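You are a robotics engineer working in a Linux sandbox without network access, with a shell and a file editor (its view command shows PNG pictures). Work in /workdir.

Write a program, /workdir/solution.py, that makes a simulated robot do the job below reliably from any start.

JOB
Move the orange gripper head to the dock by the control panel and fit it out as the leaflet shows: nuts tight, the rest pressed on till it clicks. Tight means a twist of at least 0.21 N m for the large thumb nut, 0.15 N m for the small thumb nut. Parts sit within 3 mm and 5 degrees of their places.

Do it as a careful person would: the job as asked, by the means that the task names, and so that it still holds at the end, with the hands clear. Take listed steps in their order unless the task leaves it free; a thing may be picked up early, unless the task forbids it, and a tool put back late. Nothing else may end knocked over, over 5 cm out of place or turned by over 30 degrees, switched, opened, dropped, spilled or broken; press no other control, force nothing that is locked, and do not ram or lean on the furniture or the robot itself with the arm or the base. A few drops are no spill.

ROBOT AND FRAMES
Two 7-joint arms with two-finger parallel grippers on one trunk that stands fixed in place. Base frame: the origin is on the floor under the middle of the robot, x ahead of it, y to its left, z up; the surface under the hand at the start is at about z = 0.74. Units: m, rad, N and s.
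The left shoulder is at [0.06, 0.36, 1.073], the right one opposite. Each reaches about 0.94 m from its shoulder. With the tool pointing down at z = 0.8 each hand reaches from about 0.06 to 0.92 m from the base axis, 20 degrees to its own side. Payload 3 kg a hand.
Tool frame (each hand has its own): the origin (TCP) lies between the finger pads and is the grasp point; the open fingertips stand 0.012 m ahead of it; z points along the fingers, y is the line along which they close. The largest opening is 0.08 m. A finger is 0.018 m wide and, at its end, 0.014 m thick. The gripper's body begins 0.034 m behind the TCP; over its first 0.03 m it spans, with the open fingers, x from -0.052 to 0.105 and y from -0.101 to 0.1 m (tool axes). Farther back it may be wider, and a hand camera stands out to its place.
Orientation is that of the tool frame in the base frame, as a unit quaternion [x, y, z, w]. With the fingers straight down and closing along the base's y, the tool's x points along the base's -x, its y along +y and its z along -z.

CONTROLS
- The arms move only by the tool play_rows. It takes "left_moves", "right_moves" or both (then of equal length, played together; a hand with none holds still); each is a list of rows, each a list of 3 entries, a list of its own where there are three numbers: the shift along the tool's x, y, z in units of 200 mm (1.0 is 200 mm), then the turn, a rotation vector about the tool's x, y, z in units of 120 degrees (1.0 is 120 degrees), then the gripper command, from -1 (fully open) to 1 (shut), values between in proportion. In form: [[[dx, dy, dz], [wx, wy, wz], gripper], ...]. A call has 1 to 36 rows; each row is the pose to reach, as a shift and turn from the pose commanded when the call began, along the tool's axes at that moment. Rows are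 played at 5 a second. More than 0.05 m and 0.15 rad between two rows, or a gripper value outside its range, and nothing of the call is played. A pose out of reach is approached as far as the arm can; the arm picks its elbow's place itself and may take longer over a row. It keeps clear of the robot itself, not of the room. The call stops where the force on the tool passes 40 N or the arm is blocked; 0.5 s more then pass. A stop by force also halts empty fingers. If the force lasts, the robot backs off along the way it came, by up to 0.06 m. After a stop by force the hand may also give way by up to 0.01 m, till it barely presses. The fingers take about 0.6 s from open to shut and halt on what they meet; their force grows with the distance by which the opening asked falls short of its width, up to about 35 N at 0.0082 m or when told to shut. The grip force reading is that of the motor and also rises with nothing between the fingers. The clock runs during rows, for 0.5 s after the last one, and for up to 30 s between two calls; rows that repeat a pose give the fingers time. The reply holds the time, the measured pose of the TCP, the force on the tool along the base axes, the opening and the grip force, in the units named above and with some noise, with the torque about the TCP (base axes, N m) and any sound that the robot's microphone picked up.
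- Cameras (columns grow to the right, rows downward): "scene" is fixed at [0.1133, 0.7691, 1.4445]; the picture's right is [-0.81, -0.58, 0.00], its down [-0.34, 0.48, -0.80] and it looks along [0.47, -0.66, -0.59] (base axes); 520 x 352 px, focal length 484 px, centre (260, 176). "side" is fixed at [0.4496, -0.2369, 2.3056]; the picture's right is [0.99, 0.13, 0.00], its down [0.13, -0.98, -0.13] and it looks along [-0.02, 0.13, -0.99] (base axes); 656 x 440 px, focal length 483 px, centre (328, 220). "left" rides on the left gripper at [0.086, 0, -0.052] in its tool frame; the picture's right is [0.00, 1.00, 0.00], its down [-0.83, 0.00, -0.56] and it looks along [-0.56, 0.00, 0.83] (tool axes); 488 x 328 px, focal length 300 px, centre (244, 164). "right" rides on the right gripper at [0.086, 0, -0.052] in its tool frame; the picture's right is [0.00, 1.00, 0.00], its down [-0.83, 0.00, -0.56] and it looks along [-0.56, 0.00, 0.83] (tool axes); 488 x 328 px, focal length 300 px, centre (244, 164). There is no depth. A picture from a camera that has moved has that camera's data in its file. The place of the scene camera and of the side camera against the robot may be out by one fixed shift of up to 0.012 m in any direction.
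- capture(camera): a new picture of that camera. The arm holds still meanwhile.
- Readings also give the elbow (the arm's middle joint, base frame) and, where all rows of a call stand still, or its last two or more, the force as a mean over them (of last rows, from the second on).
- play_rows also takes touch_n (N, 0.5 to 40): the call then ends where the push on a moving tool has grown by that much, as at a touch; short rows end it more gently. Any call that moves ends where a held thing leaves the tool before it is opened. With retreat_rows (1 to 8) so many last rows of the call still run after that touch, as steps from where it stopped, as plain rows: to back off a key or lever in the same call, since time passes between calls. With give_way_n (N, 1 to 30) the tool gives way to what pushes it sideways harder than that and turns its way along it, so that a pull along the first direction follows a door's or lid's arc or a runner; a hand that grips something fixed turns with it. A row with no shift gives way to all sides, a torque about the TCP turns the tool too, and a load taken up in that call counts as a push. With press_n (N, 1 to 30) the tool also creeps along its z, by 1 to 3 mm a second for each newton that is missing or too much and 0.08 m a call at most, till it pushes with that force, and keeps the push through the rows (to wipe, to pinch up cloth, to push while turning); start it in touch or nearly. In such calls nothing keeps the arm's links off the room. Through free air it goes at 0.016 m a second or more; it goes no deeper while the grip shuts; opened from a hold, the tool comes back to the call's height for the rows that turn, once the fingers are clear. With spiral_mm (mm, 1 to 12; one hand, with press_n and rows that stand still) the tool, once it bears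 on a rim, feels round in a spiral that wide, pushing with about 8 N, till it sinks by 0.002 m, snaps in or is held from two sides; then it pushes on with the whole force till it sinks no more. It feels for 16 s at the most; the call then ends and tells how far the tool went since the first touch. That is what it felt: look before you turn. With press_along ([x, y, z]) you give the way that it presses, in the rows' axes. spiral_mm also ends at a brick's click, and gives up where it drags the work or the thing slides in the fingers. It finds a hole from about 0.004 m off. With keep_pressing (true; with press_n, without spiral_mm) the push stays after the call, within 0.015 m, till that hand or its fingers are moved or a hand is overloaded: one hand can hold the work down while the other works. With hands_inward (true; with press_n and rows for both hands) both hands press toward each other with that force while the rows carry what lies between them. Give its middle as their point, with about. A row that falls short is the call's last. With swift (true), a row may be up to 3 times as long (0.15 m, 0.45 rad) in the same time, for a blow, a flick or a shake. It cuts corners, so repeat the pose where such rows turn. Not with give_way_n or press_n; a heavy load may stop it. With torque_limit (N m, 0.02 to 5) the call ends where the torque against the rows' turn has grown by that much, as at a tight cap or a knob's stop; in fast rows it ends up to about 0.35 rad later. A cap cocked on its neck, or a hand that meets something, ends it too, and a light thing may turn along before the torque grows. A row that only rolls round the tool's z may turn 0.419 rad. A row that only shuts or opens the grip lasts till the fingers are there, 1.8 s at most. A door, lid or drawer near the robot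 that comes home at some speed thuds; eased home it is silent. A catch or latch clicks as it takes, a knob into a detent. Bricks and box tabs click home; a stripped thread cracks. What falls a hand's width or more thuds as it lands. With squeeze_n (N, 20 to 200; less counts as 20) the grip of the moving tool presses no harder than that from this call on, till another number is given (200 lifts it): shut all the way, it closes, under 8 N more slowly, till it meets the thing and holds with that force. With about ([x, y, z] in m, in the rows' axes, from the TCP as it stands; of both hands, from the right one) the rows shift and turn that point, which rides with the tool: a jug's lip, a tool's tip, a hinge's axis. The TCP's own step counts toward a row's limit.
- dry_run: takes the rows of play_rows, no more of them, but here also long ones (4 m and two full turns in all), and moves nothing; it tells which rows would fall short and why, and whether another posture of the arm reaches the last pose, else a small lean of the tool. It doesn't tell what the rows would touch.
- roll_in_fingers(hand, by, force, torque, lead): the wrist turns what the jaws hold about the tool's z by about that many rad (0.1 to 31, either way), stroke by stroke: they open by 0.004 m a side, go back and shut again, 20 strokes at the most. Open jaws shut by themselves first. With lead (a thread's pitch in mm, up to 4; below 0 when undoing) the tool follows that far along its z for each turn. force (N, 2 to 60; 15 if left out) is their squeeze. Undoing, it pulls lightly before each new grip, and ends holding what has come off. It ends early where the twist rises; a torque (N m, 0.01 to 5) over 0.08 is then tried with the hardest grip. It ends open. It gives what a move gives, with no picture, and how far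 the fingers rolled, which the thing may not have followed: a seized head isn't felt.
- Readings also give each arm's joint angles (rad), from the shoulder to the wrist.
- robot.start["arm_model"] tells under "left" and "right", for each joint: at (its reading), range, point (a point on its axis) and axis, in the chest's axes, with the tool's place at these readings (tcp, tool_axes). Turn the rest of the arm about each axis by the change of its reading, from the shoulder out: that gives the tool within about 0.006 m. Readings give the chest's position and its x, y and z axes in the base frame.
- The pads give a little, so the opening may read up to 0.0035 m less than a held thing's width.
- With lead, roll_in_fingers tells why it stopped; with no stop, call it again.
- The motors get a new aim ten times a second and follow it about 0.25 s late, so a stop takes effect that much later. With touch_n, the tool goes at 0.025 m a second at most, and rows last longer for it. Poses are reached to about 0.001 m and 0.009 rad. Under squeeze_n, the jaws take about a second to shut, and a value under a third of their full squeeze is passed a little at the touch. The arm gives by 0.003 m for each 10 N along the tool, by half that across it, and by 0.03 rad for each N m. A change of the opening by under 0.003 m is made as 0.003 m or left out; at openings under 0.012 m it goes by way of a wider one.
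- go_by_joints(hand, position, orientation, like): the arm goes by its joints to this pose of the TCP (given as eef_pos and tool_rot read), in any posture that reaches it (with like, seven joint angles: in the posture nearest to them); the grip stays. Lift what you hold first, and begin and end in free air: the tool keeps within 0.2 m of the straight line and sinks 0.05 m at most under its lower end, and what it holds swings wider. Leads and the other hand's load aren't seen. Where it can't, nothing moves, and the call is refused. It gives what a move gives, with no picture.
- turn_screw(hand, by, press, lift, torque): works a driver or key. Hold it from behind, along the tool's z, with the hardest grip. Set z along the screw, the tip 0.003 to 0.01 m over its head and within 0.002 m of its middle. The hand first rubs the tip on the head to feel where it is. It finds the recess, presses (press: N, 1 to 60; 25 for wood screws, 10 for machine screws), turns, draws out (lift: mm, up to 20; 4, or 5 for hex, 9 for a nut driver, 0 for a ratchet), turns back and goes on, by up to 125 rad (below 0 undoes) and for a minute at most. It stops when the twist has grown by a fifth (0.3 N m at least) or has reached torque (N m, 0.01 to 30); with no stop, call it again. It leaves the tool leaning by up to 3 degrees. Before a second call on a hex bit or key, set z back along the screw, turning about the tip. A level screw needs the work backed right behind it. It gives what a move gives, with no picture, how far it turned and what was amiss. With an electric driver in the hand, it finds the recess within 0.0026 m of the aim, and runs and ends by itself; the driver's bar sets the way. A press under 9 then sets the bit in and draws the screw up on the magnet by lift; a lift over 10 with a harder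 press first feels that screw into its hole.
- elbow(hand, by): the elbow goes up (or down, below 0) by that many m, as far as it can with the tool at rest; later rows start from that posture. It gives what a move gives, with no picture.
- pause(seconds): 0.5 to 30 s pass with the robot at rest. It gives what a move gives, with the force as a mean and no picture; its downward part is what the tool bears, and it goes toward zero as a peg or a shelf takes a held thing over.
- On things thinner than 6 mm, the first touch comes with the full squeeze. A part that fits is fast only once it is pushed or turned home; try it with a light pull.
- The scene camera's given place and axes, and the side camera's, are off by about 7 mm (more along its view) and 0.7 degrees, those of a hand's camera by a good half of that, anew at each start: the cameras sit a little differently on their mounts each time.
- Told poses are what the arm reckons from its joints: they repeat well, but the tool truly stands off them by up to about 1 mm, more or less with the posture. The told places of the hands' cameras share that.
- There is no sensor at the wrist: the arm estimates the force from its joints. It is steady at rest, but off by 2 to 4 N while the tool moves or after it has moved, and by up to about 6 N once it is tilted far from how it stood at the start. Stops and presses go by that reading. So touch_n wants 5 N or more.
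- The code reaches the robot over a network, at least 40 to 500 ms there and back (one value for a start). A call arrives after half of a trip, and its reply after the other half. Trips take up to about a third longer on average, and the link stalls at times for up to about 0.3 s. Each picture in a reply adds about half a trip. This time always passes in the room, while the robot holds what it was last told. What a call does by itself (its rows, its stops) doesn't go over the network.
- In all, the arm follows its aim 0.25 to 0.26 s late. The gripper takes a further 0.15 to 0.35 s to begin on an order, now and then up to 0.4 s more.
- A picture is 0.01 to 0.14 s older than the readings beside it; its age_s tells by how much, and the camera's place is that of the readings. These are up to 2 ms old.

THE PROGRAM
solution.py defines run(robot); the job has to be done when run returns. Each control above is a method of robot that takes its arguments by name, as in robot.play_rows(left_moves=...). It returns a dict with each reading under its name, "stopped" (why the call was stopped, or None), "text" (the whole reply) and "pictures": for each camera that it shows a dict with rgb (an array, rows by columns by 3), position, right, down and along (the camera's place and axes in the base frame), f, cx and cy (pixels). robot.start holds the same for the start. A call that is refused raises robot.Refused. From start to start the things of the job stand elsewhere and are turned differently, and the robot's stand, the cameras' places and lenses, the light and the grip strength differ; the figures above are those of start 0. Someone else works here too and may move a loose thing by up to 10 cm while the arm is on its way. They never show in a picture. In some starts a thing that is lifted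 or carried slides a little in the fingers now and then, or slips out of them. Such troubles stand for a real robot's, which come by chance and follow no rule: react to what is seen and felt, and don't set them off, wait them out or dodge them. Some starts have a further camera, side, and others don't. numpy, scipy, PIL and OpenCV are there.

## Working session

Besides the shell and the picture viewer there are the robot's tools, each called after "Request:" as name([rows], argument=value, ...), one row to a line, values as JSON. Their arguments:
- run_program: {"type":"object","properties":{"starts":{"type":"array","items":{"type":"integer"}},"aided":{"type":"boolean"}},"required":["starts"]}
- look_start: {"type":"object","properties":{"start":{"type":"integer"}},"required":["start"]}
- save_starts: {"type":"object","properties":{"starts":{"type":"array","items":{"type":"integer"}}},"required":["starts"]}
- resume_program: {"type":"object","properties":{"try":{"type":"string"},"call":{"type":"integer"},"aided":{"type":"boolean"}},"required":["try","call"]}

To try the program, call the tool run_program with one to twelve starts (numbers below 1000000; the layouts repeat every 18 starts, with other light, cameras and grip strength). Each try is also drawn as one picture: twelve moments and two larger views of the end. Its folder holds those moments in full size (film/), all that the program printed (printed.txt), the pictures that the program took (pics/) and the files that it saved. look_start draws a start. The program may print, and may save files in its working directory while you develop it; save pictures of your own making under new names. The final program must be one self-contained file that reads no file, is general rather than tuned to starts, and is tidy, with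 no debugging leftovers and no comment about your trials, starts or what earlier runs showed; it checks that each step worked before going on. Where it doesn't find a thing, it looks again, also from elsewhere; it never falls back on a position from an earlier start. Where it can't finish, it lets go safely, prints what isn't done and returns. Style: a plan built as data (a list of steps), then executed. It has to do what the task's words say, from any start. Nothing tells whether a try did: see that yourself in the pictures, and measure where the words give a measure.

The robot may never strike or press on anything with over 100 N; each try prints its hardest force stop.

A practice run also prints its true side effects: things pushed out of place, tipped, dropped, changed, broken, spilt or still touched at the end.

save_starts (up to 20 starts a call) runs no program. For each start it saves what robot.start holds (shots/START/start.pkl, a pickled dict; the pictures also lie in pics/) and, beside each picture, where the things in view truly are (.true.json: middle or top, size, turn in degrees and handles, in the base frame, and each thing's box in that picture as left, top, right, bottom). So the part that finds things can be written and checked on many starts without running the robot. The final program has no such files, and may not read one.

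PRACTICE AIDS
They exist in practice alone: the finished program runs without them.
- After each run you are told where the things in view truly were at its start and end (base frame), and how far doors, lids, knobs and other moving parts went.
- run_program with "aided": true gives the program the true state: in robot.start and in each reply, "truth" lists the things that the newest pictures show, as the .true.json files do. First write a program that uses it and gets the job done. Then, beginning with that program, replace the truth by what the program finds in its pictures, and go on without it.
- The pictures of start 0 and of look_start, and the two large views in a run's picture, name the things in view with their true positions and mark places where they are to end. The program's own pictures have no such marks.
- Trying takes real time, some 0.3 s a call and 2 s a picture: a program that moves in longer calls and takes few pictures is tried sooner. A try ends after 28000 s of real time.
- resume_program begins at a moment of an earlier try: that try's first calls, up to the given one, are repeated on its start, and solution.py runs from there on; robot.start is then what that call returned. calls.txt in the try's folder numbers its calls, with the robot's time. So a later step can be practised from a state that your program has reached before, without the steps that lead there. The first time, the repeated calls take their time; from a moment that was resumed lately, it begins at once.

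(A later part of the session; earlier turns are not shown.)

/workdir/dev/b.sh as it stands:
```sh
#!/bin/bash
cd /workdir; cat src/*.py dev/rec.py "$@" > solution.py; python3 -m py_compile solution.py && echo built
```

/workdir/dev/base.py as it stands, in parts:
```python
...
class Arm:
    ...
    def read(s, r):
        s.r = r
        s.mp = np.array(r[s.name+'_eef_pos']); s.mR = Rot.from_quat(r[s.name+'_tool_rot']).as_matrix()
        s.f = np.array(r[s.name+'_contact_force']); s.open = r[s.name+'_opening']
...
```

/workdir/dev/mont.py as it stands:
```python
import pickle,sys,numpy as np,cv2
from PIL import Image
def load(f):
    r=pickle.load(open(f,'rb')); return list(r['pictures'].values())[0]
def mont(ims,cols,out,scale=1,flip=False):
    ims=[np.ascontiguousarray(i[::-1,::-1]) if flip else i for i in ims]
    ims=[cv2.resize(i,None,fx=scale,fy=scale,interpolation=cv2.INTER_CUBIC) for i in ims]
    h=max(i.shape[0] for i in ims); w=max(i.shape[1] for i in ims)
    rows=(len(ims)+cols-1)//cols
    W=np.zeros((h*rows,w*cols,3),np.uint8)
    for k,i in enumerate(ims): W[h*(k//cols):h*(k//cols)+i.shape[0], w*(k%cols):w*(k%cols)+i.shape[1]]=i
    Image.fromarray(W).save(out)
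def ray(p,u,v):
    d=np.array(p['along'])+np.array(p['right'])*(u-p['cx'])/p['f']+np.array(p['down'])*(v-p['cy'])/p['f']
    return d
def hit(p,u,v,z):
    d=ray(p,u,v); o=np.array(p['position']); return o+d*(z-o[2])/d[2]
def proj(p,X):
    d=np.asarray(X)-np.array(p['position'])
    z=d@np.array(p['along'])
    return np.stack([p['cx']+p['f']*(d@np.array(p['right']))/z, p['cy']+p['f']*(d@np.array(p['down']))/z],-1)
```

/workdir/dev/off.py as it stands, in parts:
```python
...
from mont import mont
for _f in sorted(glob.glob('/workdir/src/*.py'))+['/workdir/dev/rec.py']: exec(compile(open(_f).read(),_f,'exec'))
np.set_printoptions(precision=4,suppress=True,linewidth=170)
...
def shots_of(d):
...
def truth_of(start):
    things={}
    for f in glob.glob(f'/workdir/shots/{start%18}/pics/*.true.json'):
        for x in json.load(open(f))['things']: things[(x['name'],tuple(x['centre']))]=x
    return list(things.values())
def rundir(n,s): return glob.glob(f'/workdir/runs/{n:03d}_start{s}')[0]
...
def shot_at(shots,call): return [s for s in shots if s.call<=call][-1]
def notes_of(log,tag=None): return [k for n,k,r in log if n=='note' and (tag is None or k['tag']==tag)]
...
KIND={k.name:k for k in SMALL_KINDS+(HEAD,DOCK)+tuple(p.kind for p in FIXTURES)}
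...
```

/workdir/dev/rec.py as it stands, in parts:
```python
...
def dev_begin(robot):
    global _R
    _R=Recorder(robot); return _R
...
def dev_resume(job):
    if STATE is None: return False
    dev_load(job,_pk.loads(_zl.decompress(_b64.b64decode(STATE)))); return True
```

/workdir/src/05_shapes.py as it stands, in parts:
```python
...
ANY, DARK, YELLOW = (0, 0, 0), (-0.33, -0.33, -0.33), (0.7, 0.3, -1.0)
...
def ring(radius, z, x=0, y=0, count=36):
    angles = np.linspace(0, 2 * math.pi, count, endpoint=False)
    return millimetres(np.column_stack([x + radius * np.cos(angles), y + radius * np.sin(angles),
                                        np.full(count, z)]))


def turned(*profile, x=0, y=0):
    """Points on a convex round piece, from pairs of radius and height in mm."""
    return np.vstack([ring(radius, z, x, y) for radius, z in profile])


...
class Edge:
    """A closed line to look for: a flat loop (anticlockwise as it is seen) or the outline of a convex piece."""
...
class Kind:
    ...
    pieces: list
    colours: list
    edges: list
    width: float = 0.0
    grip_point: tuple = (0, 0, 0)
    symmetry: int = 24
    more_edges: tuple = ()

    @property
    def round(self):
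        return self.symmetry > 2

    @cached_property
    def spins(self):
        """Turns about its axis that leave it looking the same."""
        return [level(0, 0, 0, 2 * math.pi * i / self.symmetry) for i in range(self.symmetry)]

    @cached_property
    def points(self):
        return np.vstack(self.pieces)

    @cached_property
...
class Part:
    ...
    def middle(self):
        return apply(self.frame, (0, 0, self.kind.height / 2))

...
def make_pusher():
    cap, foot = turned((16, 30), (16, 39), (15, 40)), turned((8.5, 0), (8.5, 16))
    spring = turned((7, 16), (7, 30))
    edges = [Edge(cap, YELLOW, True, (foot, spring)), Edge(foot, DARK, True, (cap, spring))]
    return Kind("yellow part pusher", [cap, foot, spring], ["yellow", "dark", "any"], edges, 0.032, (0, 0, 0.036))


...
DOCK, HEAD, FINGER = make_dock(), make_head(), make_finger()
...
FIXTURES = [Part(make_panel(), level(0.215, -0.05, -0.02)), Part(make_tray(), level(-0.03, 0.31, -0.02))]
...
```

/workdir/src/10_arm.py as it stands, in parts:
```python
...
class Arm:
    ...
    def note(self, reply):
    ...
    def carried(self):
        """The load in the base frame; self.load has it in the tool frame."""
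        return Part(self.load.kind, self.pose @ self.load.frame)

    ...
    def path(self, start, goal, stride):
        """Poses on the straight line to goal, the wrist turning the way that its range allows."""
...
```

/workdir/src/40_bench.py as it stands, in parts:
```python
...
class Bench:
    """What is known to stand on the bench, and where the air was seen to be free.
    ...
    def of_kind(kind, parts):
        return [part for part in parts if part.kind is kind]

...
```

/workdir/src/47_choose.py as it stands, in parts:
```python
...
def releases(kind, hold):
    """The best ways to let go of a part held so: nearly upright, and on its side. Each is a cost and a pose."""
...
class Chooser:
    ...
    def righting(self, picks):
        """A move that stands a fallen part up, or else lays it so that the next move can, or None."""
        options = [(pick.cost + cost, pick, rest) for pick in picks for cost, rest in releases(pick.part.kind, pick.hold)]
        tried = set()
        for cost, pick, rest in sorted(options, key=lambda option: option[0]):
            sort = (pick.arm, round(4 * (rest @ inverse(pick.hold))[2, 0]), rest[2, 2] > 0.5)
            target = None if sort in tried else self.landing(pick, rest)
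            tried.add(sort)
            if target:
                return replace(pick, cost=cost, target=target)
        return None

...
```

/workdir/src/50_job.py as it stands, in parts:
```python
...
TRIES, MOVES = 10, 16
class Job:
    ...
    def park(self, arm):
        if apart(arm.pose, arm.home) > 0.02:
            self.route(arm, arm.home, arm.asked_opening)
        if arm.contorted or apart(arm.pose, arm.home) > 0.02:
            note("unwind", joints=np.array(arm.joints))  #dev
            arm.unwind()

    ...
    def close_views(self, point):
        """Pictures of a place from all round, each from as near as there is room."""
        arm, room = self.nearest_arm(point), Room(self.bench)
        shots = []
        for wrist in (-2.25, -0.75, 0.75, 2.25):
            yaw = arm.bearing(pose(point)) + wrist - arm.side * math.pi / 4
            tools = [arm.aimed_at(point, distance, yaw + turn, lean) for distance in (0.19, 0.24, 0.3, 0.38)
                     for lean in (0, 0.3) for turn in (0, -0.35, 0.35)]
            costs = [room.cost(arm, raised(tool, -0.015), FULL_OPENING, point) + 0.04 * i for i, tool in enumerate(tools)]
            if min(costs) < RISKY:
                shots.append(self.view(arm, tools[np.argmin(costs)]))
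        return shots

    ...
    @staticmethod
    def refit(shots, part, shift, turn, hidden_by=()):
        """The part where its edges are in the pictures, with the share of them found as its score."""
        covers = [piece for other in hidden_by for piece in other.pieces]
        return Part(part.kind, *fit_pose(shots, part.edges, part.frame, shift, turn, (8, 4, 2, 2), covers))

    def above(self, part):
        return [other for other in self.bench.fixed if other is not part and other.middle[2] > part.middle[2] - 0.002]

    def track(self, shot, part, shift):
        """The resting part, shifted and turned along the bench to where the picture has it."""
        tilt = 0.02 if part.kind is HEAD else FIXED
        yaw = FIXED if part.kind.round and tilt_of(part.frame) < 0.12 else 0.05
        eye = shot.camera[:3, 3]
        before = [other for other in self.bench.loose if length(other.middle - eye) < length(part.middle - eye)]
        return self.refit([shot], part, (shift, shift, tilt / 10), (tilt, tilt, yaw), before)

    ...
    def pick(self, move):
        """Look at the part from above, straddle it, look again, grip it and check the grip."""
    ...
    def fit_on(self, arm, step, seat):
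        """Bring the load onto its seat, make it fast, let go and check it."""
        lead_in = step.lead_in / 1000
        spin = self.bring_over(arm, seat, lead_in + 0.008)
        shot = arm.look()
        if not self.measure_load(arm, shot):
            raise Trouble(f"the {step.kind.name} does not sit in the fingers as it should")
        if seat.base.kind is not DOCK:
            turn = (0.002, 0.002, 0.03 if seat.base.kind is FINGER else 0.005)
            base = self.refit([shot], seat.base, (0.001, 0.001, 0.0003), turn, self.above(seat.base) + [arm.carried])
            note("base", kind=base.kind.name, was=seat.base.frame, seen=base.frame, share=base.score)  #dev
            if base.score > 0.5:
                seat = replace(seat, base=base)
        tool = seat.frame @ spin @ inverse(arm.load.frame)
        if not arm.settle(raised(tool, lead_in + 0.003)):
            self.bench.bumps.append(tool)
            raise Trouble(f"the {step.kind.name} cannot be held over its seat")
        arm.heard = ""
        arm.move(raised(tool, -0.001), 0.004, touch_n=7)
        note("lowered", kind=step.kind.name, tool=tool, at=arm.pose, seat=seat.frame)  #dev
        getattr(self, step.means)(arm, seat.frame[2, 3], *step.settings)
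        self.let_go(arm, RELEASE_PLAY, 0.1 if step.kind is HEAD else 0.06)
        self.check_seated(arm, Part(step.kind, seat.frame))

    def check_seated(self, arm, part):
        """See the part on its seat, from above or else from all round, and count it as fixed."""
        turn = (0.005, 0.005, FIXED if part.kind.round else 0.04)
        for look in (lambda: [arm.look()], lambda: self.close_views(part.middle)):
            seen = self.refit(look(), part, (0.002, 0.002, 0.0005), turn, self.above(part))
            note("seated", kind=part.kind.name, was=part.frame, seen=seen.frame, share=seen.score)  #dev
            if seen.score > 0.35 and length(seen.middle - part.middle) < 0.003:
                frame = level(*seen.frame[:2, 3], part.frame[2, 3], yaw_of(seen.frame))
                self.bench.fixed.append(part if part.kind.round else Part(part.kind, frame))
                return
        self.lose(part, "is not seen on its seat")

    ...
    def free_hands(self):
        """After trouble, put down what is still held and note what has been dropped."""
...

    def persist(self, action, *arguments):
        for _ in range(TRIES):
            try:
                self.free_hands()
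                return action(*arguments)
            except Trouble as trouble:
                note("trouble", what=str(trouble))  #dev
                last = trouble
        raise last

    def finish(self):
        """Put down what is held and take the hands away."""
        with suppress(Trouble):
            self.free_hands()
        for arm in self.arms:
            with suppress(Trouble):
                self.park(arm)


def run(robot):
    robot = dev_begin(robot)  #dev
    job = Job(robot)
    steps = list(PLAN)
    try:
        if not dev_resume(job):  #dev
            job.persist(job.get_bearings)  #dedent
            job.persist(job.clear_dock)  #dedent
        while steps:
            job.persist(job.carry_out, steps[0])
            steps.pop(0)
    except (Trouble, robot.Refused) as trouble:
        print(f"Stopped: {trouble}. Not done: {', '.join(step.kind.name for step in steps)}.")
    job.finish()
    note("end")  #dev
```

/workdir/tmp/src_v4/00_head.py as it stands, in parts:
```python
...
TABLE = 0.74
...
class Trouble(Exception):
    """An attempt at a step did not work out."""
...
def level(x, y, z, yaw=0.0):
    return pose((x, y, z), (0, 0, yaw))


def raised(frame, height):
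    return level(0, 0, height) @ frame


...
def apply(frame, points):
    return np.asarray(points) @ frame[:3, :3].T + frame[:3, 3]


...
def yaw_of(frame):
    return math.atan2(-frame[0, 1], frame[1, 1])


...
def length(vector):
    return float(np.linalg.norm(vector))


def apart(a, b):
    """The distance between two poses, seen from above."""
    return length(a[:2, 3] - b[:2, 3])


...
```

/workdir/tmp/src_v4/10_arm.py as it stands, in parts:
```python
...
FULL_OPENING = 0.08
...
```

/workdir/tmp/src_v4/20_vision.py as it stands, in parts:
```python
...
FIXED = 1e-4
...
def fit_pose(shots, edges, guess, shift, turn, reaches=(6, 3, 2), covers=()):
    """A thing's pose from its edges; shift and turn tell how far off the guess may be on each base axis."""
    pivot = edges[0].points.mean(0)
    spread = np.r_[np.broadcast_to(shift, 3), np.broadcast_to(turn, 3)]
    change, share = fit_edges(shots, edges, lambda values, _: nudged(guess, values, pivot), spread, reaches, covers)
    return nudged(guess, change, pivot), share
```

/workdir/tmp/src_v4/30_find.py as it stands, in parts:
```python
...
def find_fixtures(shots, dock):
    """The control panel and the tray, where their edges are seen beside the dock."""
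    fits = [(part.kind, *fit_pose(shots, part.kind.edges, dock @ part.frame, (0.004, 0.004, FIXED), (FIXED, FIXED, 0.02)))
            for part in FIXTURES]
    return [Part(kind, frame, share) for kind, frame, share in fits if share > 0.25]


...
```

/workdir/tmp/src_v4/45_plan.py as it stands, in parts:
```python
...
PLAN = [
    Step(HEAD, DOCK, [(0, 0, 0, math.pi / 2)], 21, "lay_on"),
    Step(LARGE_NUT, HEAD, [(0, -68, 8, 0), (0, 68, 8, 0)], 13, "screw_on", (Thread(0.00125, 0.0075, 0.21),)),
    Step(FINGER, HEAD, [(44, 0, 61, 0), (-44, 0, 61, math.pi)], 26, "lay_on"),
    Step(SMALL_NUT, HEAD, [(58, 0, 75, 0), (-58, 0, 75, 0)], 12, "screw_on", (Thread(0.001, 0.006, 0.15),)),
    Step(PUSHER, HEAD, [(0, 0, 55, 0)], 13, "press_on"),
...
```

View /workdir/tmp/a.png

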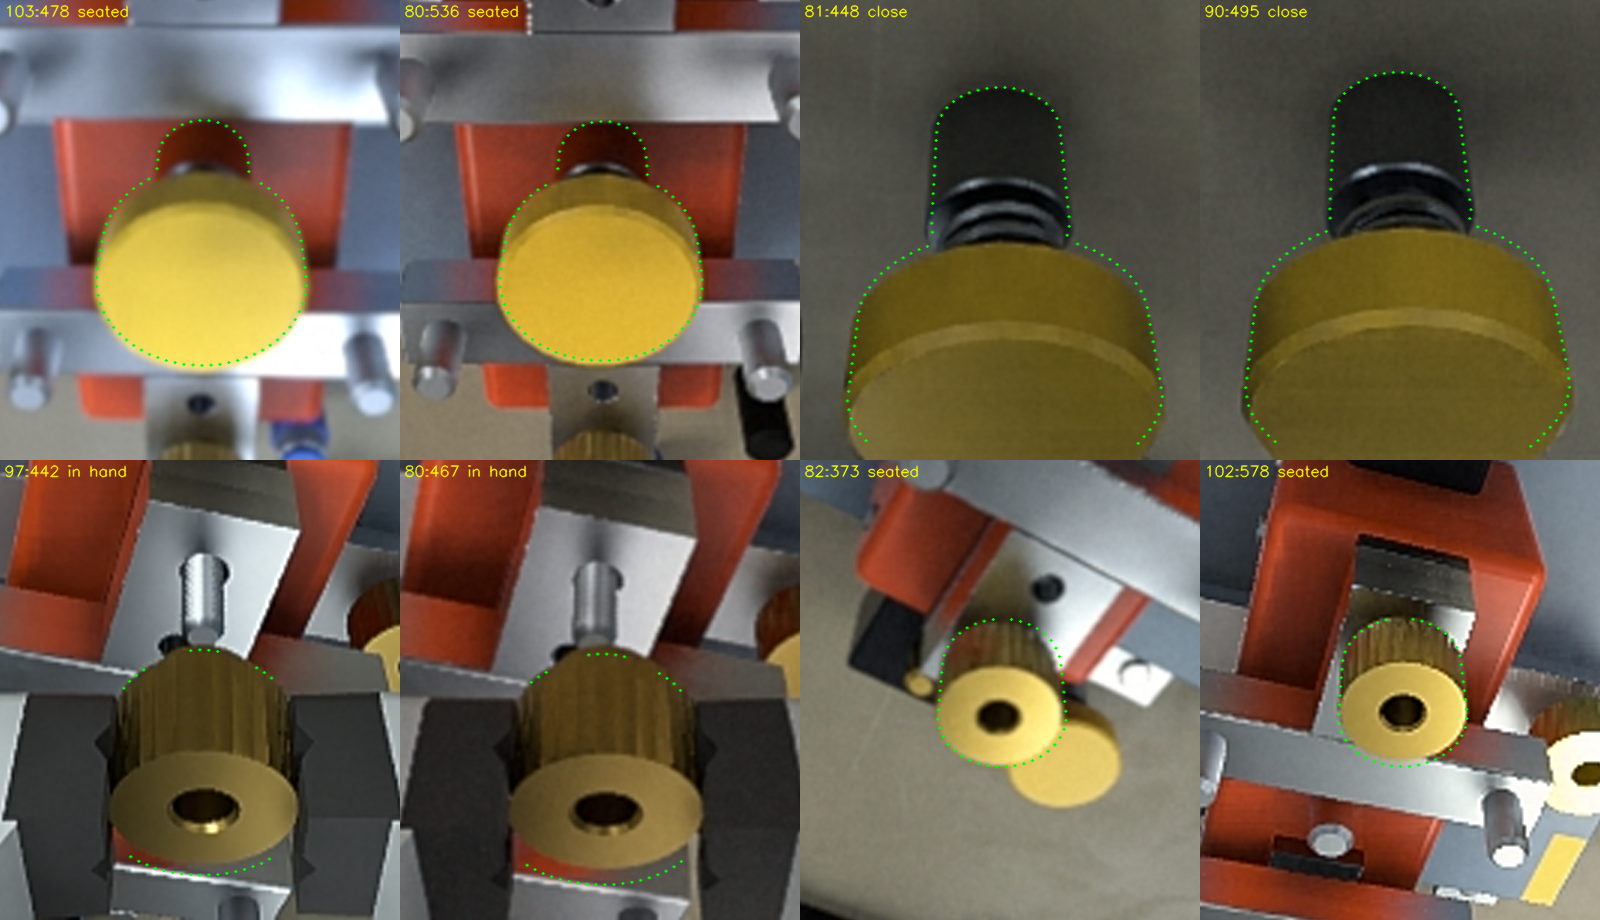

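```bash
cd /workdir; cat > tmp/k5.py <<'E'
exec(open('/workdir/dev/off.py').read())
from collections import defaultdict
data=[]
for run,st in [(20,s) for s in (90,92,93,94,97,102,103,106)]+[(18,s) for s in (80,81,82,83)]:
    arms,shots,log=shots_of(rundir(run,st)); tr=truth_of(st)
    for k in notes_of(log):
        if k['tag'] in('close','in hand','seated') and ('nut' in k['kind'] or 'pusher' in k['kind']) and k['share']>0 and k['seen'][2,2]>.99:
            data.append((st,k,shot_at(shots,k['call']),tr))
    del log,shots
def variants(kind):
    yield 'old',kind.edges
    if 'nut' in kind.name:
        r=kind.width*500; h=kind.height*1e3
        yield 'rim',kind.edges+[Edge(ring(r,h),ANY)]
        yield 'rim+bore',kind.edges+[Edge(ring(r,h),ANY),kind.more_edges[0]]
        yield 'bore',kind.edges+[kind.more_edges[0]]
    else:
        for lo,r,fr in ((31,16,8.5),(32,16,8.5),(31,16.3,9),(32,16.3,9)):
            cap, foot = turned((r, lo), (r, 39), (r-1, 40)), turned((fr, 0), (fr, 16)); spring = turned((7, 16), (7, lo))
            yield f'{lo}/{r}/{fr}',[Edge(cap, YELLOW, True, (foot, spring)), Edge(foot, DARK, True, (cap, spring))]
R=defaultdict(list)
for st,k,s,tr in data:
    kind=KIND[k['kind']]
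    for name,edges in variants(kind):
        if k['tag']=='in hand': g=s.tool@k['held']; f,sh=fit_pose([s],edges,g,(.0007,.0007,.003),(.01,.01,FIXED),(8,4,2,2))
        elif k['tag']=='seated': g=k['was']; f,sh=fit_pose([s],edges,g,(.002,.002,.0005),(.005,.005,FIXED),(8,4,2,2))
        else:
            f,sh=fit_pose([s],edges,k['was'],(.003,.003,FIXED/10),(FIXED,FIXED,FIXED),(8,4,2,2))
            near=[np.array(x['centre'][:2]) for x in tr if length(np.array(x['centre'][:2])-f[:2,3])<.005]
            if not near: continue
            g=level(*near[0],TABLE)
        R[kind.name,k['tag'],name].append((*((f[:3,3]-g[:3,3])@level(0,0,0,yaw_of(s.tool))[:3,:3]*1e3),sh))
for key in sorted(R):
    v=np.array(R[key]); print(key,len(v),'mean',v.mean(0).round(2),'sd',v.std(0).round(2),'min share',np.sort(v[:,3])[:3].round(2))
E
python3 tmp/k5.py
```

```text
('large thumb nut', 'close', 'bore') 21 mean [ 1.09  0.12 -0.02  0.73] sd [1.26 0.64 0.01 0.05] min share [0.66 0.66 0.67]
('large thumb nut', 'close', 'old') 21 mean [ 1.29  0.12 -0.02  0.85] sd [1.11 0.65 0.01 0.08] min share [0.65 0.72 0.75]
('large thumb nut', 'close', 'rim') 21 mean [ 0.78  0.11 -0.02  0.79] sd [1.37 0.62 0.01 0.09] min share [0.62 0.64 0.68]
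('large thumb nut', 'close', 'rim+bore') 21 mean [ 0.74  0.11 -0.02  0.72] sd [1.36 0.62 0.01 0.08] min share [0.51 0.62 0.63]
('large thumb nut', 'in hand', 'bore') 25 mean [ 0.26 -0.02 -0.24  0.72] sd [0.58 0.36 0.67 0.1 ] min share [0.48 0.51 0.54]
('large thumb nut', 'in hand', 'old') 25 mean [ 0.07 -0.01  0.08  0.92] sd [0.34 0.37 0.58 0.06] min share [0.72 0.83 0.84]
('large thumb nut', 'in hand', 'rim') 25 mean [ 0.55 -0.02 -0.38  0.82] sd [0.49 0.38 0.55 0.14] min share [0.45 0.54 0.58]
('large thumb nut', 'in hand', 'rim+bore') 25 mean [ 0.64 -0.03 -0.56  0.71] sd [0.53 0.39 0.45 0.13] min share [0.3  0.54 0.58]
('large thumb nut', 'seated', 'bore') 24 mean [ 0.75 -0.01 -0.45  0.87] sd [0.46 0.61 0.25 0.03] min share [0.78 0.83 0.85]
('large thumb nut', 'seated', 'old') 24 mean [ 0.81 -0.   -0.43  0.97] sd [0.45 0.62 0.25 0.03] min share [0.91 0.91 0.93]
('large thumb nut', 'seated', 'rim') 24 mean [ 0.5  -0.   -0.48  0.98] sd [0.43 0.62 0.3  0.03] min share [0.88 0.94 0.95]
('large thumb nut', 'seated', 'rim+bore') 24 mean [ 0.48 -0.   -0.49  0.91] sd [0.44 0.63 0.3  0.02] min share [0.85 0.86 0.87]
('small thumb nut', 'close', 'bore') 23 mean [ 0.8   0.19 -0.01  0.77] sd [0.98 0.51 0.   0.07] min share [0.52 0.71 0.72]
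('small thumb nut', 'close', 'old') 23 mean [ 1.05  0.19 -0.01  0.86] sd [0.91 0.51 0.   0.08] min share [0.64 0.74 0.74]
('small thumb nut', 'close', 'rim') 23 mean [ 0.92  0.19 -0.01  0.88] sd [0.95 0.5  0.   0.07] min share [0.71 0.78 0.79]
('small thumb nut', 'close', 'rim+bore') 23 mean [ 0.84  0.19 -0.01  0.81] sd [0.97 0.5  0.   0.07] min share [0.66 0.7  0.71]
('small thumb nut', 'in hand', 'bore') 29 mean [ 0.24  0.05 -0.25  0.63] sd [0.28 0.37 0.49 0.12] min share [0.36 0.4  0.42]
('small thumb nut', 'in hand', 'old') 29 mean [0.3  0.09 0.15 0.76] sd [0.35 0.33 0.67 0.17] min share [0.39 0.46 0.47]
('small thumb nut', 'in hand', 'rim') 29 mean [ 0.51  0.04 -0.17  0.8 ] sd [0.33 0.37 0.5  0.14] min share [0.3  0.48 0.59]
('small thumb nut', 'in hand', 'rim+bore') 29 mean [ 0.5   0.04 -0.27  0.71] sd [0.32 0.38 0.44 0.1 ] min share [0.43 0.56 0.57]
('small thumb nut', 'seated', 'bore') 24 mean [-0.24  0.1  -0.22  0.67] sd [0.74 0.47 0.09 0.05] min share [0.57 0.58 0.59]
('small thumb nut', 'seated', 'old') 24 mean [ 0.13  0.06 -0.27  0.76] sd [0.75 0.46 0.09 0.09] min share [0.57 0.6  0.62]
('small thumb nut', 'seated', 'rim') 24 mean [ 0.01  0.01 -0.49  0.86] sd [0.71 0.45 0.11 0.04] min share [0.77 0.79 0.79]
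('small thumb nut', 'seated', 'rim+bore') 24 mean [-0.05  0.02 -0.47  0.8 ] sd [0.71 0.46 0.1  0.04] min share [0.69 0.74 0.74]
('yellow part pusher', 'close', '31/16.3/9') 12 mean [ 0.48 -0.12  0.    0.92] sd [0.9  0.64 0.01 0.04] min share [0.87 0.88 0.88]
('yellow part pusher', 'close', '31/16/8.5') 12 mean [-0.04 -0.11  0.    0.83] sd [0.86 0.65 0.01 0.1 ] min share [0.68 0.68 0.69]
('yellow part pusher', 'close', '32/16.3/9') 12 mean [ 0.21 -0.14  0.    0.79] sd [0.67 0.64 0.01 0.07] min share [0.68 0.72 0.73]
('yellow part pusher', 'close', '32/16/8.5') 12 mean [-0.82 -0.11  0.    0.75] sd [0.87 0.61 0.01 0.08] min share [0.62 0.69 0.7 ]
('yellow part pusher', 'close', 'old') 12 mean [ 0.51 -0.08  0.    0.68] sd [0.68 0.66 0.01 0.12] min share [0.47 0.53 0.61]
('yellow part pusher', 'in hand', '31/16.3/9') 14 mean [ 0.27  0.01 -0.18  0.86] sd [0.69 0.41 0.69 0.1 ] min share [0.62 0.75 0.77]
('yellow part pusher', 'in hand', '31/16/8.5') 14 mean [-0.64  0.06  0.18  0.87] sd [0.69 0.43 0.79 0.09] min share [0.65 0.75 0.83]
('yellow part pusher', 'in hand', '32/16.3/9') 14 mean [ 0.88 -0.   -0.95  0.84] sd [0.75 0.44 0.99 0.09] min share [0.64 0.74 0.77]
('yellow part pusher', 'in hand', '32/16/8.5') 14 mean [-0.01  0.05 -0.7   0.81] sd [0.6  0.44 1.11 0.09] min share [0.62 0.67 0.73]
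('yellow part pusher', 'in hand', 'old') 14 mean [-1.03  0.06  0.98  0.87] sd [0.53 0.42 0.65 0.12] min share [0.66 0.69 0.71]
('yellow part pusher', 'seated', '31/16.3/9') 12 mean [ 0.74  0.   -0.31  0.78] sd [0.47 0.27 0.16 0.05] min share [0.68 0.72 0.74]
('yellow part pusher', 'seated', '31/16/8.5') 12 mean [ 0.5  -0.02  0.17  0.82] sd [0.55 0.25 0.19 0.06] min share [0.7  0.74 0.78]
('yellow part pusher', 'seated', '32/16.3/9') 12 mean [ 0.64  0.01 -0.25  0.79] sd [0.43 0.24 0.16 0.05] min share [0.68 0.72 0.75]
('yellow part pusher', 'seated', '32/16/8.5') 12 mean [ 0.36 -0.03  0.28  0.79] sd [0.53 0.25 0.14 0.07] min share [0.7  0.71 0.71]
('yellow part pusher', 'seated', 'old') 12 mean [ 0.69 -0.02  0.04  0.81] sd [0.67 0.25 0.21 0.06] min share [0.71 0.71 0.77]
```

```bash
cd /workdir; python3 - <<'E'
p='src/05_shapes.py'; s=open(p).read()
s=s.replace("turned((16, 30), (16, 39), (15, 40)), turned((8.5, 0), (8.5, 16))","turned((16.2, 31), (16.2, 39), (15.2, 40)), turned((9, 0), (9, 16))").replace("spring = turned((7, 16), (7, 30))","spring = turned((7, 16), (7, 31))")
open(p,'w').write(s)
E
cat > tmp/k6.py <<'E'
exec(open('/workdir/dev/off.py').read())
from collections import defaultdict
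R=defaultdict(list)
for run,st in [(20,s) for s in (90,92,93,94,97,102,103,106)]+[(18,s) for s in (80,81,82,83)]:
    arms,shots,log=shots_of(rundir(run,st)); job=Job.__new__(Job); job.bench=Bench()
    for n,k,r in log:
        if n=='state': job.bench.fixed=[Part(KIND[a],f) for a,f,_ in r['fixed']]
        if n=='note' and k['tag']=='seated':
            part=Part(KIND[k['kind']],k['was']); s=shot_at(shots,k['call']); turn=(0.005, 0.005, FIXED if part.kind.round else 0.04)
            for name,cov in (('cover',job.above(part)),('none',())):
                p=Job.refit([s],part,(0.002, 0.002, 0.0005), turn,cov); R[k['kind'],name].append((p.score,1e3*length(p.middle-part.middle)))
        if n=='note' and k['tag']=='in hand' and k['share']>.6:
            # negative control: the seat is still empty while the load hangs over it
            last=k,shot_at(shots,k['call'])
for key in sorted(R):
    v=np.array(R[key]); print(key,len(v),'min share',np.sort(v[:,0])[:3].round(2),'max shift',np.sort(v[:,1])[-3:].round(1))
E
python3 tmp/k6.py; python3 tmp/t40.py 'runs/020_*' 2>&1 | tail -20
```

```text
('black finger tip', 'cover') 48 min share [0.72 0.77 0.78] max shift [1.1 1.2 1.2]
('black finger tip', 'none') 48 min share [0.72 0.77 0.78] max shift [1.1 1.2 1.2]
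('blue air coupling', 'cover') 24 min share [0.86 0.93 0.96] max shift [1.7 2.  2.3]
('blue air coupling', 'none') 24 min share [0.31 0.33 0.35] max shift [1.7 2.  2.3]
('gripper finger', 'cover') 24 min share [0.76 0.81 0.85] max shift [1.1 1.7 2.4]
('gripper finger', 'none') 24 min share [0.76 0.81 0.85] max shift [1.1 1.7 2.4]
('large thumb nut', 'cover') 24 min share [0.94 0.94 1.  ] max shift [1.2 1.3 1.3]
('large thumb nut', 'none') 24 min share [0.91 0.91 0.93] max shift [1.6 1.7 1.7]
('orange gripper head', 'cover') 12 min share [0.9  0.9  0.91] max shift [0.8 0.8 2.2]
('orange gripper head', 'none') 12 min share [0.9  0.9  0.91] max shift [0.8 0.8 2.2]
('small thumb nut', 'cover') 24 min share [0.57 0.6  0.62] max shift [1.3 1.4 2.5]
('small thumb nut', 'none') 24 min share [0.57 0.6  0.62] max shift [1.3 1.4 2.5]
('yellow part pusher', 'cover') 12 min share [0.44 0.53 0.55] max shift [1.2 1.6 1.7]
('yellow part pusher', 'none') 12 min share [0.71 0.73 0.77] max shift [1.4 1.4 1.7]
```

```bash
cd /workdir; python3 - <<'E'
p='src/05_shapes.py'; s=open(p).read()
s=s.replace('''    @property
    def upright(self):''','''    @property
    def top(self):
        return apply(self.frame, self.kind.points)[:, 2].max()

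    @property
    def upright(self):''')
open(p,'w').write(s)
p='src/50_job.py'; s=open(p).read()
s=s.replace("        return [other for other in self.bench.fixed if other is not part and other.middle[2] > part.middle[2] - 0.002]","        return [other for other in self.bench.fixed if other.top > part.top]")
s=s.replace("length(seen.middle - part.middle) < 0.003:\n                frame","length(seen.middle - part.middle) < 0.004:\n                frame")
open(p,'w').write(s)
E
cat > tmp/k6.py <<'E'
exec(open('/workdir/dev/off.py').read())
from collections import defaultdict
R=defaultdict(list)
old=lambda job,part:[other for other in job.bench.fixed if length(other.middle-part.middle)>.004 and other.middle[2] > part.middle[2] - 0.002]
for run,st in [(20,s) for s in (90,92,93,94,97,102,103,106)]+[(18,s) for s in (80,81,82,83)]:
    arms,shots,log=shots_of(rundir(run,st)); job=Job.__new__(Job); job.bench=Bench()
    for n,k,r in log:
        if n=='state': job.bench.fixed=[Part(KIND[a],f) for a,f,_ in r['fixed']]
        if n!='note': continue
        if k['tag']=='seated':
            part=Part(KIND[k['kind']],k['was']); s=shot_at(shots,k['call']); turn=(0.005, 0.005, FIXED if part.kind.round else 0.04)
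            for name,cov in (('new',job.above(part)),('old',old(job,part))):
                p=Job.refit([s],part,(0.002, 0.002, 0.0005), turn,cov); R['seated',k['kind'],name].append((p.score,1e3*length(p.middle-part.middle)))
        if k['tag']=='in hand': load=Part(KIND[k['kind']],k['seen'])
        if k['tag']=='base':
            part=min(Bench.of_kind(KIND[k['kind']],job.bench.fixed),key=lambda p:apart(p.frame,k['was'])); s=shot_at(shots,k['call']); turn=(0.002, 0.002, 0.03 if part.kind is FINGER else .005)
            for name,cov in (('new',job.above(part)),('old',old(job,part))):
                p=Job.refit([s],part,(0.001, 0.001, 0.0003), turn,cov+[load]); R['base',k['kind'],name].append((p.score,1e3*length(p.middle-k['seen'][:3,3]-(0,0,part.kind.height/2))))
for key in sorted(R):
    v=np.array(R[key]); print(key,len(v),'min share',np.sort(v[:,0])[:3].round(2),'max shift',np.sort(v[:,1])[-3:].round(1))
E
python3 tmp/k6.py; head -30 tmp/t40.py
```

```text
('base', 'gripper finger', 'new') 51 min share [0.86 0.87 0.87] max shift [0.  0.  0.1]
('base', 'gripper finger', 'old') 51 min share [0.86 0.87 0.87] max shift [0. 0. 0.]
('base', 'orange gripper head', 'new') 108 min share [0.41 0.43 0.44] max shift [0.1 0.1 0.1]
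('base', 'orange gripper head', 'old') 108 min share [0.41 0.43 0.44] max shift [0.1 0.1 0.1]
('seated', 'black finger tip', 'new') 48 min share [0.72 0.77 0.78] max shift [1.1 1.2 1.2]
('seated', 'black finger tip', 'old') 48 min share [0.72 0.77 0.78] max shift [1.1 1.2 1.2]
('seated', 'blue air coupling', 'new') 24 min share [0. 0. 0.] max shift [0.9 1.3 2.3]
('seated', 'blue air coupling', 'old') 24 min share [0.86 0.93 0.96] max shift [1.7 2.  2.3]
('seated', 'gripper finger', 'new') 24 min share [0.76 0.81 0.85] max shift [1.1 1.7 2.4]
('seated', 'gripper finger', 'old') 24 min share [0.76 0.81 0.85] max shift [1.1 1.7 2.4]
('seated', 'large thumb nut', 'new') 24 min share [0.94 0.94 1.  ] max shift [1.2 1.3 1.3]
('seated', 'large thumb nut', 'old') 24 min share [0.94 0.94 1.  ] max shift [1.2 1.3 1.3]
('seated', 'orange gripper head', 'new') 12 min share [0.9  0.9  0.91] max shift [0.8 0.8 2.2]
('seated', 'orange gripper head', 'old') 12 min share [0.9  0.9  0.91] max shift [0.8 0.8 2.2]
('seated', 'small thumb nut', 'new') 24 min share [0.57 0.6  0.62] max shift [1.3 1.4 2.5]
('seated', 'small thumb nut', 'old') 24 min share [0.57 0.6  0.62] max shift [1.3 1.4 2.5]
('seated', 'yellow part pusher', 'new') 12 min share [0.71 0.73 0.77] max shift [1.4 1.4 1.7]
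('seated', 'yellow part pusher', 'old') 12 min share [0.44 0.53 0.55] max shift [1.2 1.6 1.7]
exec(open('/workdir/dev/off.py').read())
dirs=[d for p in sys.argv[1:] for d in sorted(glob.glob(f'/workdir/runs/{p}'))]
for d in dirs:
    st=int(d.split('start')[-1])
    try: arms,shots,log=shots_of(d)
    except Exception as e: continue
    cal=notes_of(log,'calibrated')
    if len(cal)<2: continue
    b=Bench()
    for k in cal[:2]:
        arm=arms[k['arm']]; mine=[s for s in shots if s.arm is arm]
        ss=[s for s in mine if s.call<=k['call']][-7:]+[s for s in mine if s.call>k['call']][:4]
        tones=arm.bench_tones; arm.bench_tones=None
        for s in ss[:7]: s.bench_tones
        arm.bench_tones=tones
        b.fixed=b.fixed or [Part(DOCK,k['dock']),*find_fixtures(ss,k['dock'])]
        b.take_in(ss)
    T=[t for t in truth_of(st) if t['name'] in KIND and KIND[t['name']] in SMALL_KINDS+(HEAD,)]
    out=[]
    for p in b.loose:
        t=min(T,key=lambda t:length(np.array(t['centre'][:2])-p.middle[:2])); dd=length(np.array(t['centre'][:2])-p.middle[:2])
        if dd>0.012 or t['name']!=p.kind.name: out.append(f"PHANTOM {p.kind.name[:9]} {p.middle[:2].round(3)} s={p.score:.2f} (near {t['name'][:9]} {dd*1000:.0f})")
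    for t in T:
        if not any(p.kind.name==t['name'] and length(np.array(t['centre'][:2])-p.middle[:2])<0.012 for p in b.loose): out.append(f"MISS {t['name'][:9]} {t['centre'][:2]}")
    print(d[-11:],len(b.loose),'; '.join(out),flush=True)
```

```bash
cd /workdir; python3 - <<'E'
p='src/05_shapes.py'; s=open(p).read()
s=s.replace('''    @property
    def top(self):
        return apply(self.frame, self.kind.points)[:, 2].max()

''','')
open(p,'w').write(s)
p='src/50_job.py'; s=open(p).read()
s=s.replace('''    def refit(shots, part, shift, turn, hidden_by=()):
        """The part where its edges are in the pictures, with the share of them found as its score."""
        covers = [piece for other in hidden_by for piece in other.pieces]
''','''    def refit(shots, part, shift, turn, covers=()):
        """The part where its edges are in the pictures, with the share of them found as its score."""
''')
s=s.replace('''        return [other for other in self.bench.fixed if other.top > part.top]''','''        """The fixed pieces that may hide some of the part."""
        return [piece for other in self.bench.fixed if other is not part
                for piece in other.pieces if piece[:, 2].mean() > part.middle[2] - 0.002]''')
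s=s.replace('''        before = [other for other in self.bench.loose if length(other.middle - eye) < length(part.middle - eye)]
''','''        before = [piece for other in self.bench.loose if length(other.middle - eye) < length(part.middle - eye)
                  for piece in other.pieces]
''')
s=s.replace('''            base = self.refit([shot], seat.base, (0.001, 0.001, 0.0003), turn, self.above(seat.base) + [arm.carried])
''','''            covers = self.above(seat.base) + arm.carried.pieces
            base = self.refit([shot], seat.base, (0.001, 0.001, 0.0003), turn, covers)
''')
open(p,'w').write(s)
p='tmp/k6.py'; s=open(p).read()
s=s.replace("old=lambda job,part:[other for other in job.bench.fixed if length(other.middle-part.middle)>.004 and other.middle[2] > part.middle[2] - 0.002]","old=lambda job,part:[p for other in job.bench.fixed if length(other.middle-part.middle)>.004 and other.middle[2] > part.middle[2] - 0.002 for p in other.pieces]").replace("cov+[load]","cov+load.pieces")
open(p,'w').write(s)
E
python3 tmp/k6.py > tmp/o1.txt & python3 tmp/t40.py '020_*' '018_*' '016_*'; wait; cat tmp/o1.txt
```

```text
20_start102 14 
20_start103 14 
20_start106 14 
020_start90 14 
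020_start92 14 
020_start93 14 
020_start94 14 
020_start97 14 
018_start80 14 
018_start81 14 
018_start82 14 
018_start83 14 
016_start55 14 
016_start56 14 
016_start57 14 
016_start59 14 
016_start60 14 
016_start61 14 
016_start62 14 
016_start63 14 
016_start64 14 
016_start65 14 
016_start67 14 
016_start70 14 
('base', 'gripper finger', 'new') 51 min share [0.87 0.88 0.89] max shift [0.1 0.1 0.2]
('base', 'gripper finger', 'old') 51 min share [0.86 0.87 0.87] max shift [0. 0. 0.]
('base', 'orange gripper head', 'new') 108 min share [0.41 0.43 0.44] max shift [0.1 0.1 0.1]
('base', 'orange gripper head', 'old') 108 min share [0.41 0.43 0.44] max shift [0.1 0.1 0.1]
('seated', 'black finger tip', 'new') 48 min share [0.78 0.81 0.81] max shift [1.1 1.2 1.2]
('seated', 'black finger tip', 'old') 48 min share [0.72 0.77 0.78] max shift [1.1 1.2 1.2]
('seated', 'blue air coupling', 'new') 24 min share [0.86 0.93 0.96] max shift [1.7 2.  2.3]
('seated', 'blue air coupling', 'old') 24 min share [0.86 0.93 0.96] max shift [1.7 2.  2.3]
('seated', 'gripper finger', 'new') 24 min share [0.81 0.91 0.92] max shift [1.1 1.7 2.4]
('seated', 'gripper finger', 'old') 24 min share [0.76 0.81 0.85] max shift [1.1 1.7 2.4]
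('seated', 'large thumb nut', 'new') 24 min share [0.91 0.91 0.93] max shift [1.6 1.7 1.7]
('seated', 'large thumb nut', 'old') 24 min share [0.94 0.94 1.  ] max shift [1.2 1.3 1.3]
('seated', 'orange gripper head', 'new') 12 min share [0.9  0.9  0.91] max shift [0.8 0.8 2.2]
('seated', 'orange gripper head', 'old') 12 min share [0.9  0.9  0.91] max shift [0.8 0.8 2.2]
('seated', 'small thumb nut', 'new') 24 min share [0.57 0.6  0.62] max shift [1.3 1.4 2.5]
('seated', 'small thumb nut', 'old') 24 min share [0.57 0.6  0.62] max shift [1.3 1.4 2.5]
('seated', 'yellow part pusher', 'new') 12 min share [0.71 0.73 0.77] max shift [1.4 1.4 1.7]
('seated', 'yellow part pusher', 'old') 12 min share [0.44 0.53 0.55] max shift [1.2 1.6 1.7]
```

```bash
cd /workdir; python3 - <<'E'
p='src/50_job.py'; s=open(p).read()
old=s[s.index("    def persist(self"):]
new='''    def persist(self, action, *arguments):
        """Try an action till it works; whatever went wrong, the hands are freed first."""
        for _ in range(TRIES):
            try:
                self.free_hands()
                return action(*arguments)
            except Exception as error:
                note("trouble", what=str(error) if isinstance(error, Trouble) else __import__("traceback").format_exc())  #dev
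                last = error
        raise Trouble(last)

    def finish(self):
        """Put down what is held and take the hands away."""
        with suppress(Trouble):
            self.persist(self.free_hands)
        for arm in self.arms:
            with suppress(Trouble):
                self.park(arm)


def run(robot):
    robot = dev_begin(robot)  #dev
    job = Job(robot)
    steps = list(PLAN)
    try:
        if not dev_resume(job):  #dev
            job.persist(job.get_bearings)  #dedent
            job.persist(job.clear_dock)  #dedent
        while steps:
            job.persist(job.carry_out, steps[0])
            steps.pop(0)
    except Trouble as trouble:
        print(f"Stopped: {trouble}. Not done: {', '.join(step.kind.name for step in steps)}.")
    job.finish()
    note("end")  #dev
'''
s=s.replace(old,new); open(p,'w').write(s)
E
cat > dev/final.py <<'E'
"""Builds the finished program from src into the given path."""
import glob,re,sys,ast
text=''.join(open(f).read() for f in sorted(glob.glob('/workdir/src/*.py')))
out=[]
for line in text.split('\n'):
    if line.endswith('#dev'): continue
    if line.endswith('#dedent'): line=line[4:-len('  #dedent')]
    out.append(line)
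text=re.sub(r'\n+(# -{20,} [^\n]*)\n+',r'\n\n\n\1\n\n','\n'.join(out)).rstrip()+'\n'
ast.parse(text)
open(sys.argv[1],'w').write(text)
for i,l in enumerate(text.split('\n'),1):
    if len(l)>120: print('long',i,len(l),l.strip()[:70])
names=re.findall(r'[A-Za-z_]\w*',text)
from collections import Counter
c=Counter(names); tree=ast.parse(text)
for n in ast.walk(tree):
    if isinstance(n,(ast.FunctionDef,ast.ClassDef)) and c[n.name]<2: print('unused',n.name)
    if isinstance(n,ast.Name) and isinstance(n.ctx,ast.Store) and c[n.id]<2: print('unused',n.id)
print(len(text.split('\n')),'lines')
E
python3 dev/final.py tmp/final.py; bash dev/b.sh
```

```text
long 782 122 fits = [(part.kind, *fit_pose(shots, part.kind.edges, dock @ part.fram
long 1368 122 options = [(pick.cost + cost, pick, rest) for pick in picks for cost, 
long 1564 122 costs = [room.cost(arm, raised(tool, -0.015), FULL_OPENING, point) + 0
1932 lines
built
```

```bash
cd /workdir; python3 - <<'E'
def sub(p,a,b):
    s=open(p).read(); assert a in s,a; open(p,'w').write(s.replace(a,b))
sub('src/30_find.py','''    fits = [(part.kind, *fit_pose(shots, part.kind.edges, dock @ part.frame, (0.004, 0.004, FIXED), (FIXED, FIXED, 0.02)))
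            for part in FIXTURES]
    return [Part(kind, frame, share) for kind, frame, share in fits if share > 0.25]''','''    shift, turn = (0.004, 0.004, FIXED), (FIXED, FIXED, 0.02)
    fits = [Part(part.kind, *fit_pose(shots, part.kind.edges, dock @ part.frame, shift, turn)) for part in FIXTURES]
    return [part for part in fits if part.score > 0.25]''')
sub('src/47_choose.py','''        options = [(pick.cost + cost, pick, rest) for pick in picks for cost, rest in releases(pick.part.kind, pick.hold)]''','''        options = [(pick.cost + cost, pick, rest) for pick in picks
                   for cost, rest in releases(pick.part.kind, pick.hold)]''')
sub('src/50_job.py','''            costs = [room.cost(arm, raised(tool, -0.015), FULL_OPENING, point) + 0.04 * i for i, tool in enumerate(tools)]''','''            costs = [room.cost(arm, raised(tool, -0.015), FULL_OPENING, point) + 0.04 * i
                     for i, tool in enumerate(tools)]''')
E
python3 dev/final.py tmp/final.py; bash dev/b.sh
```

```text
1934 lines
built
```

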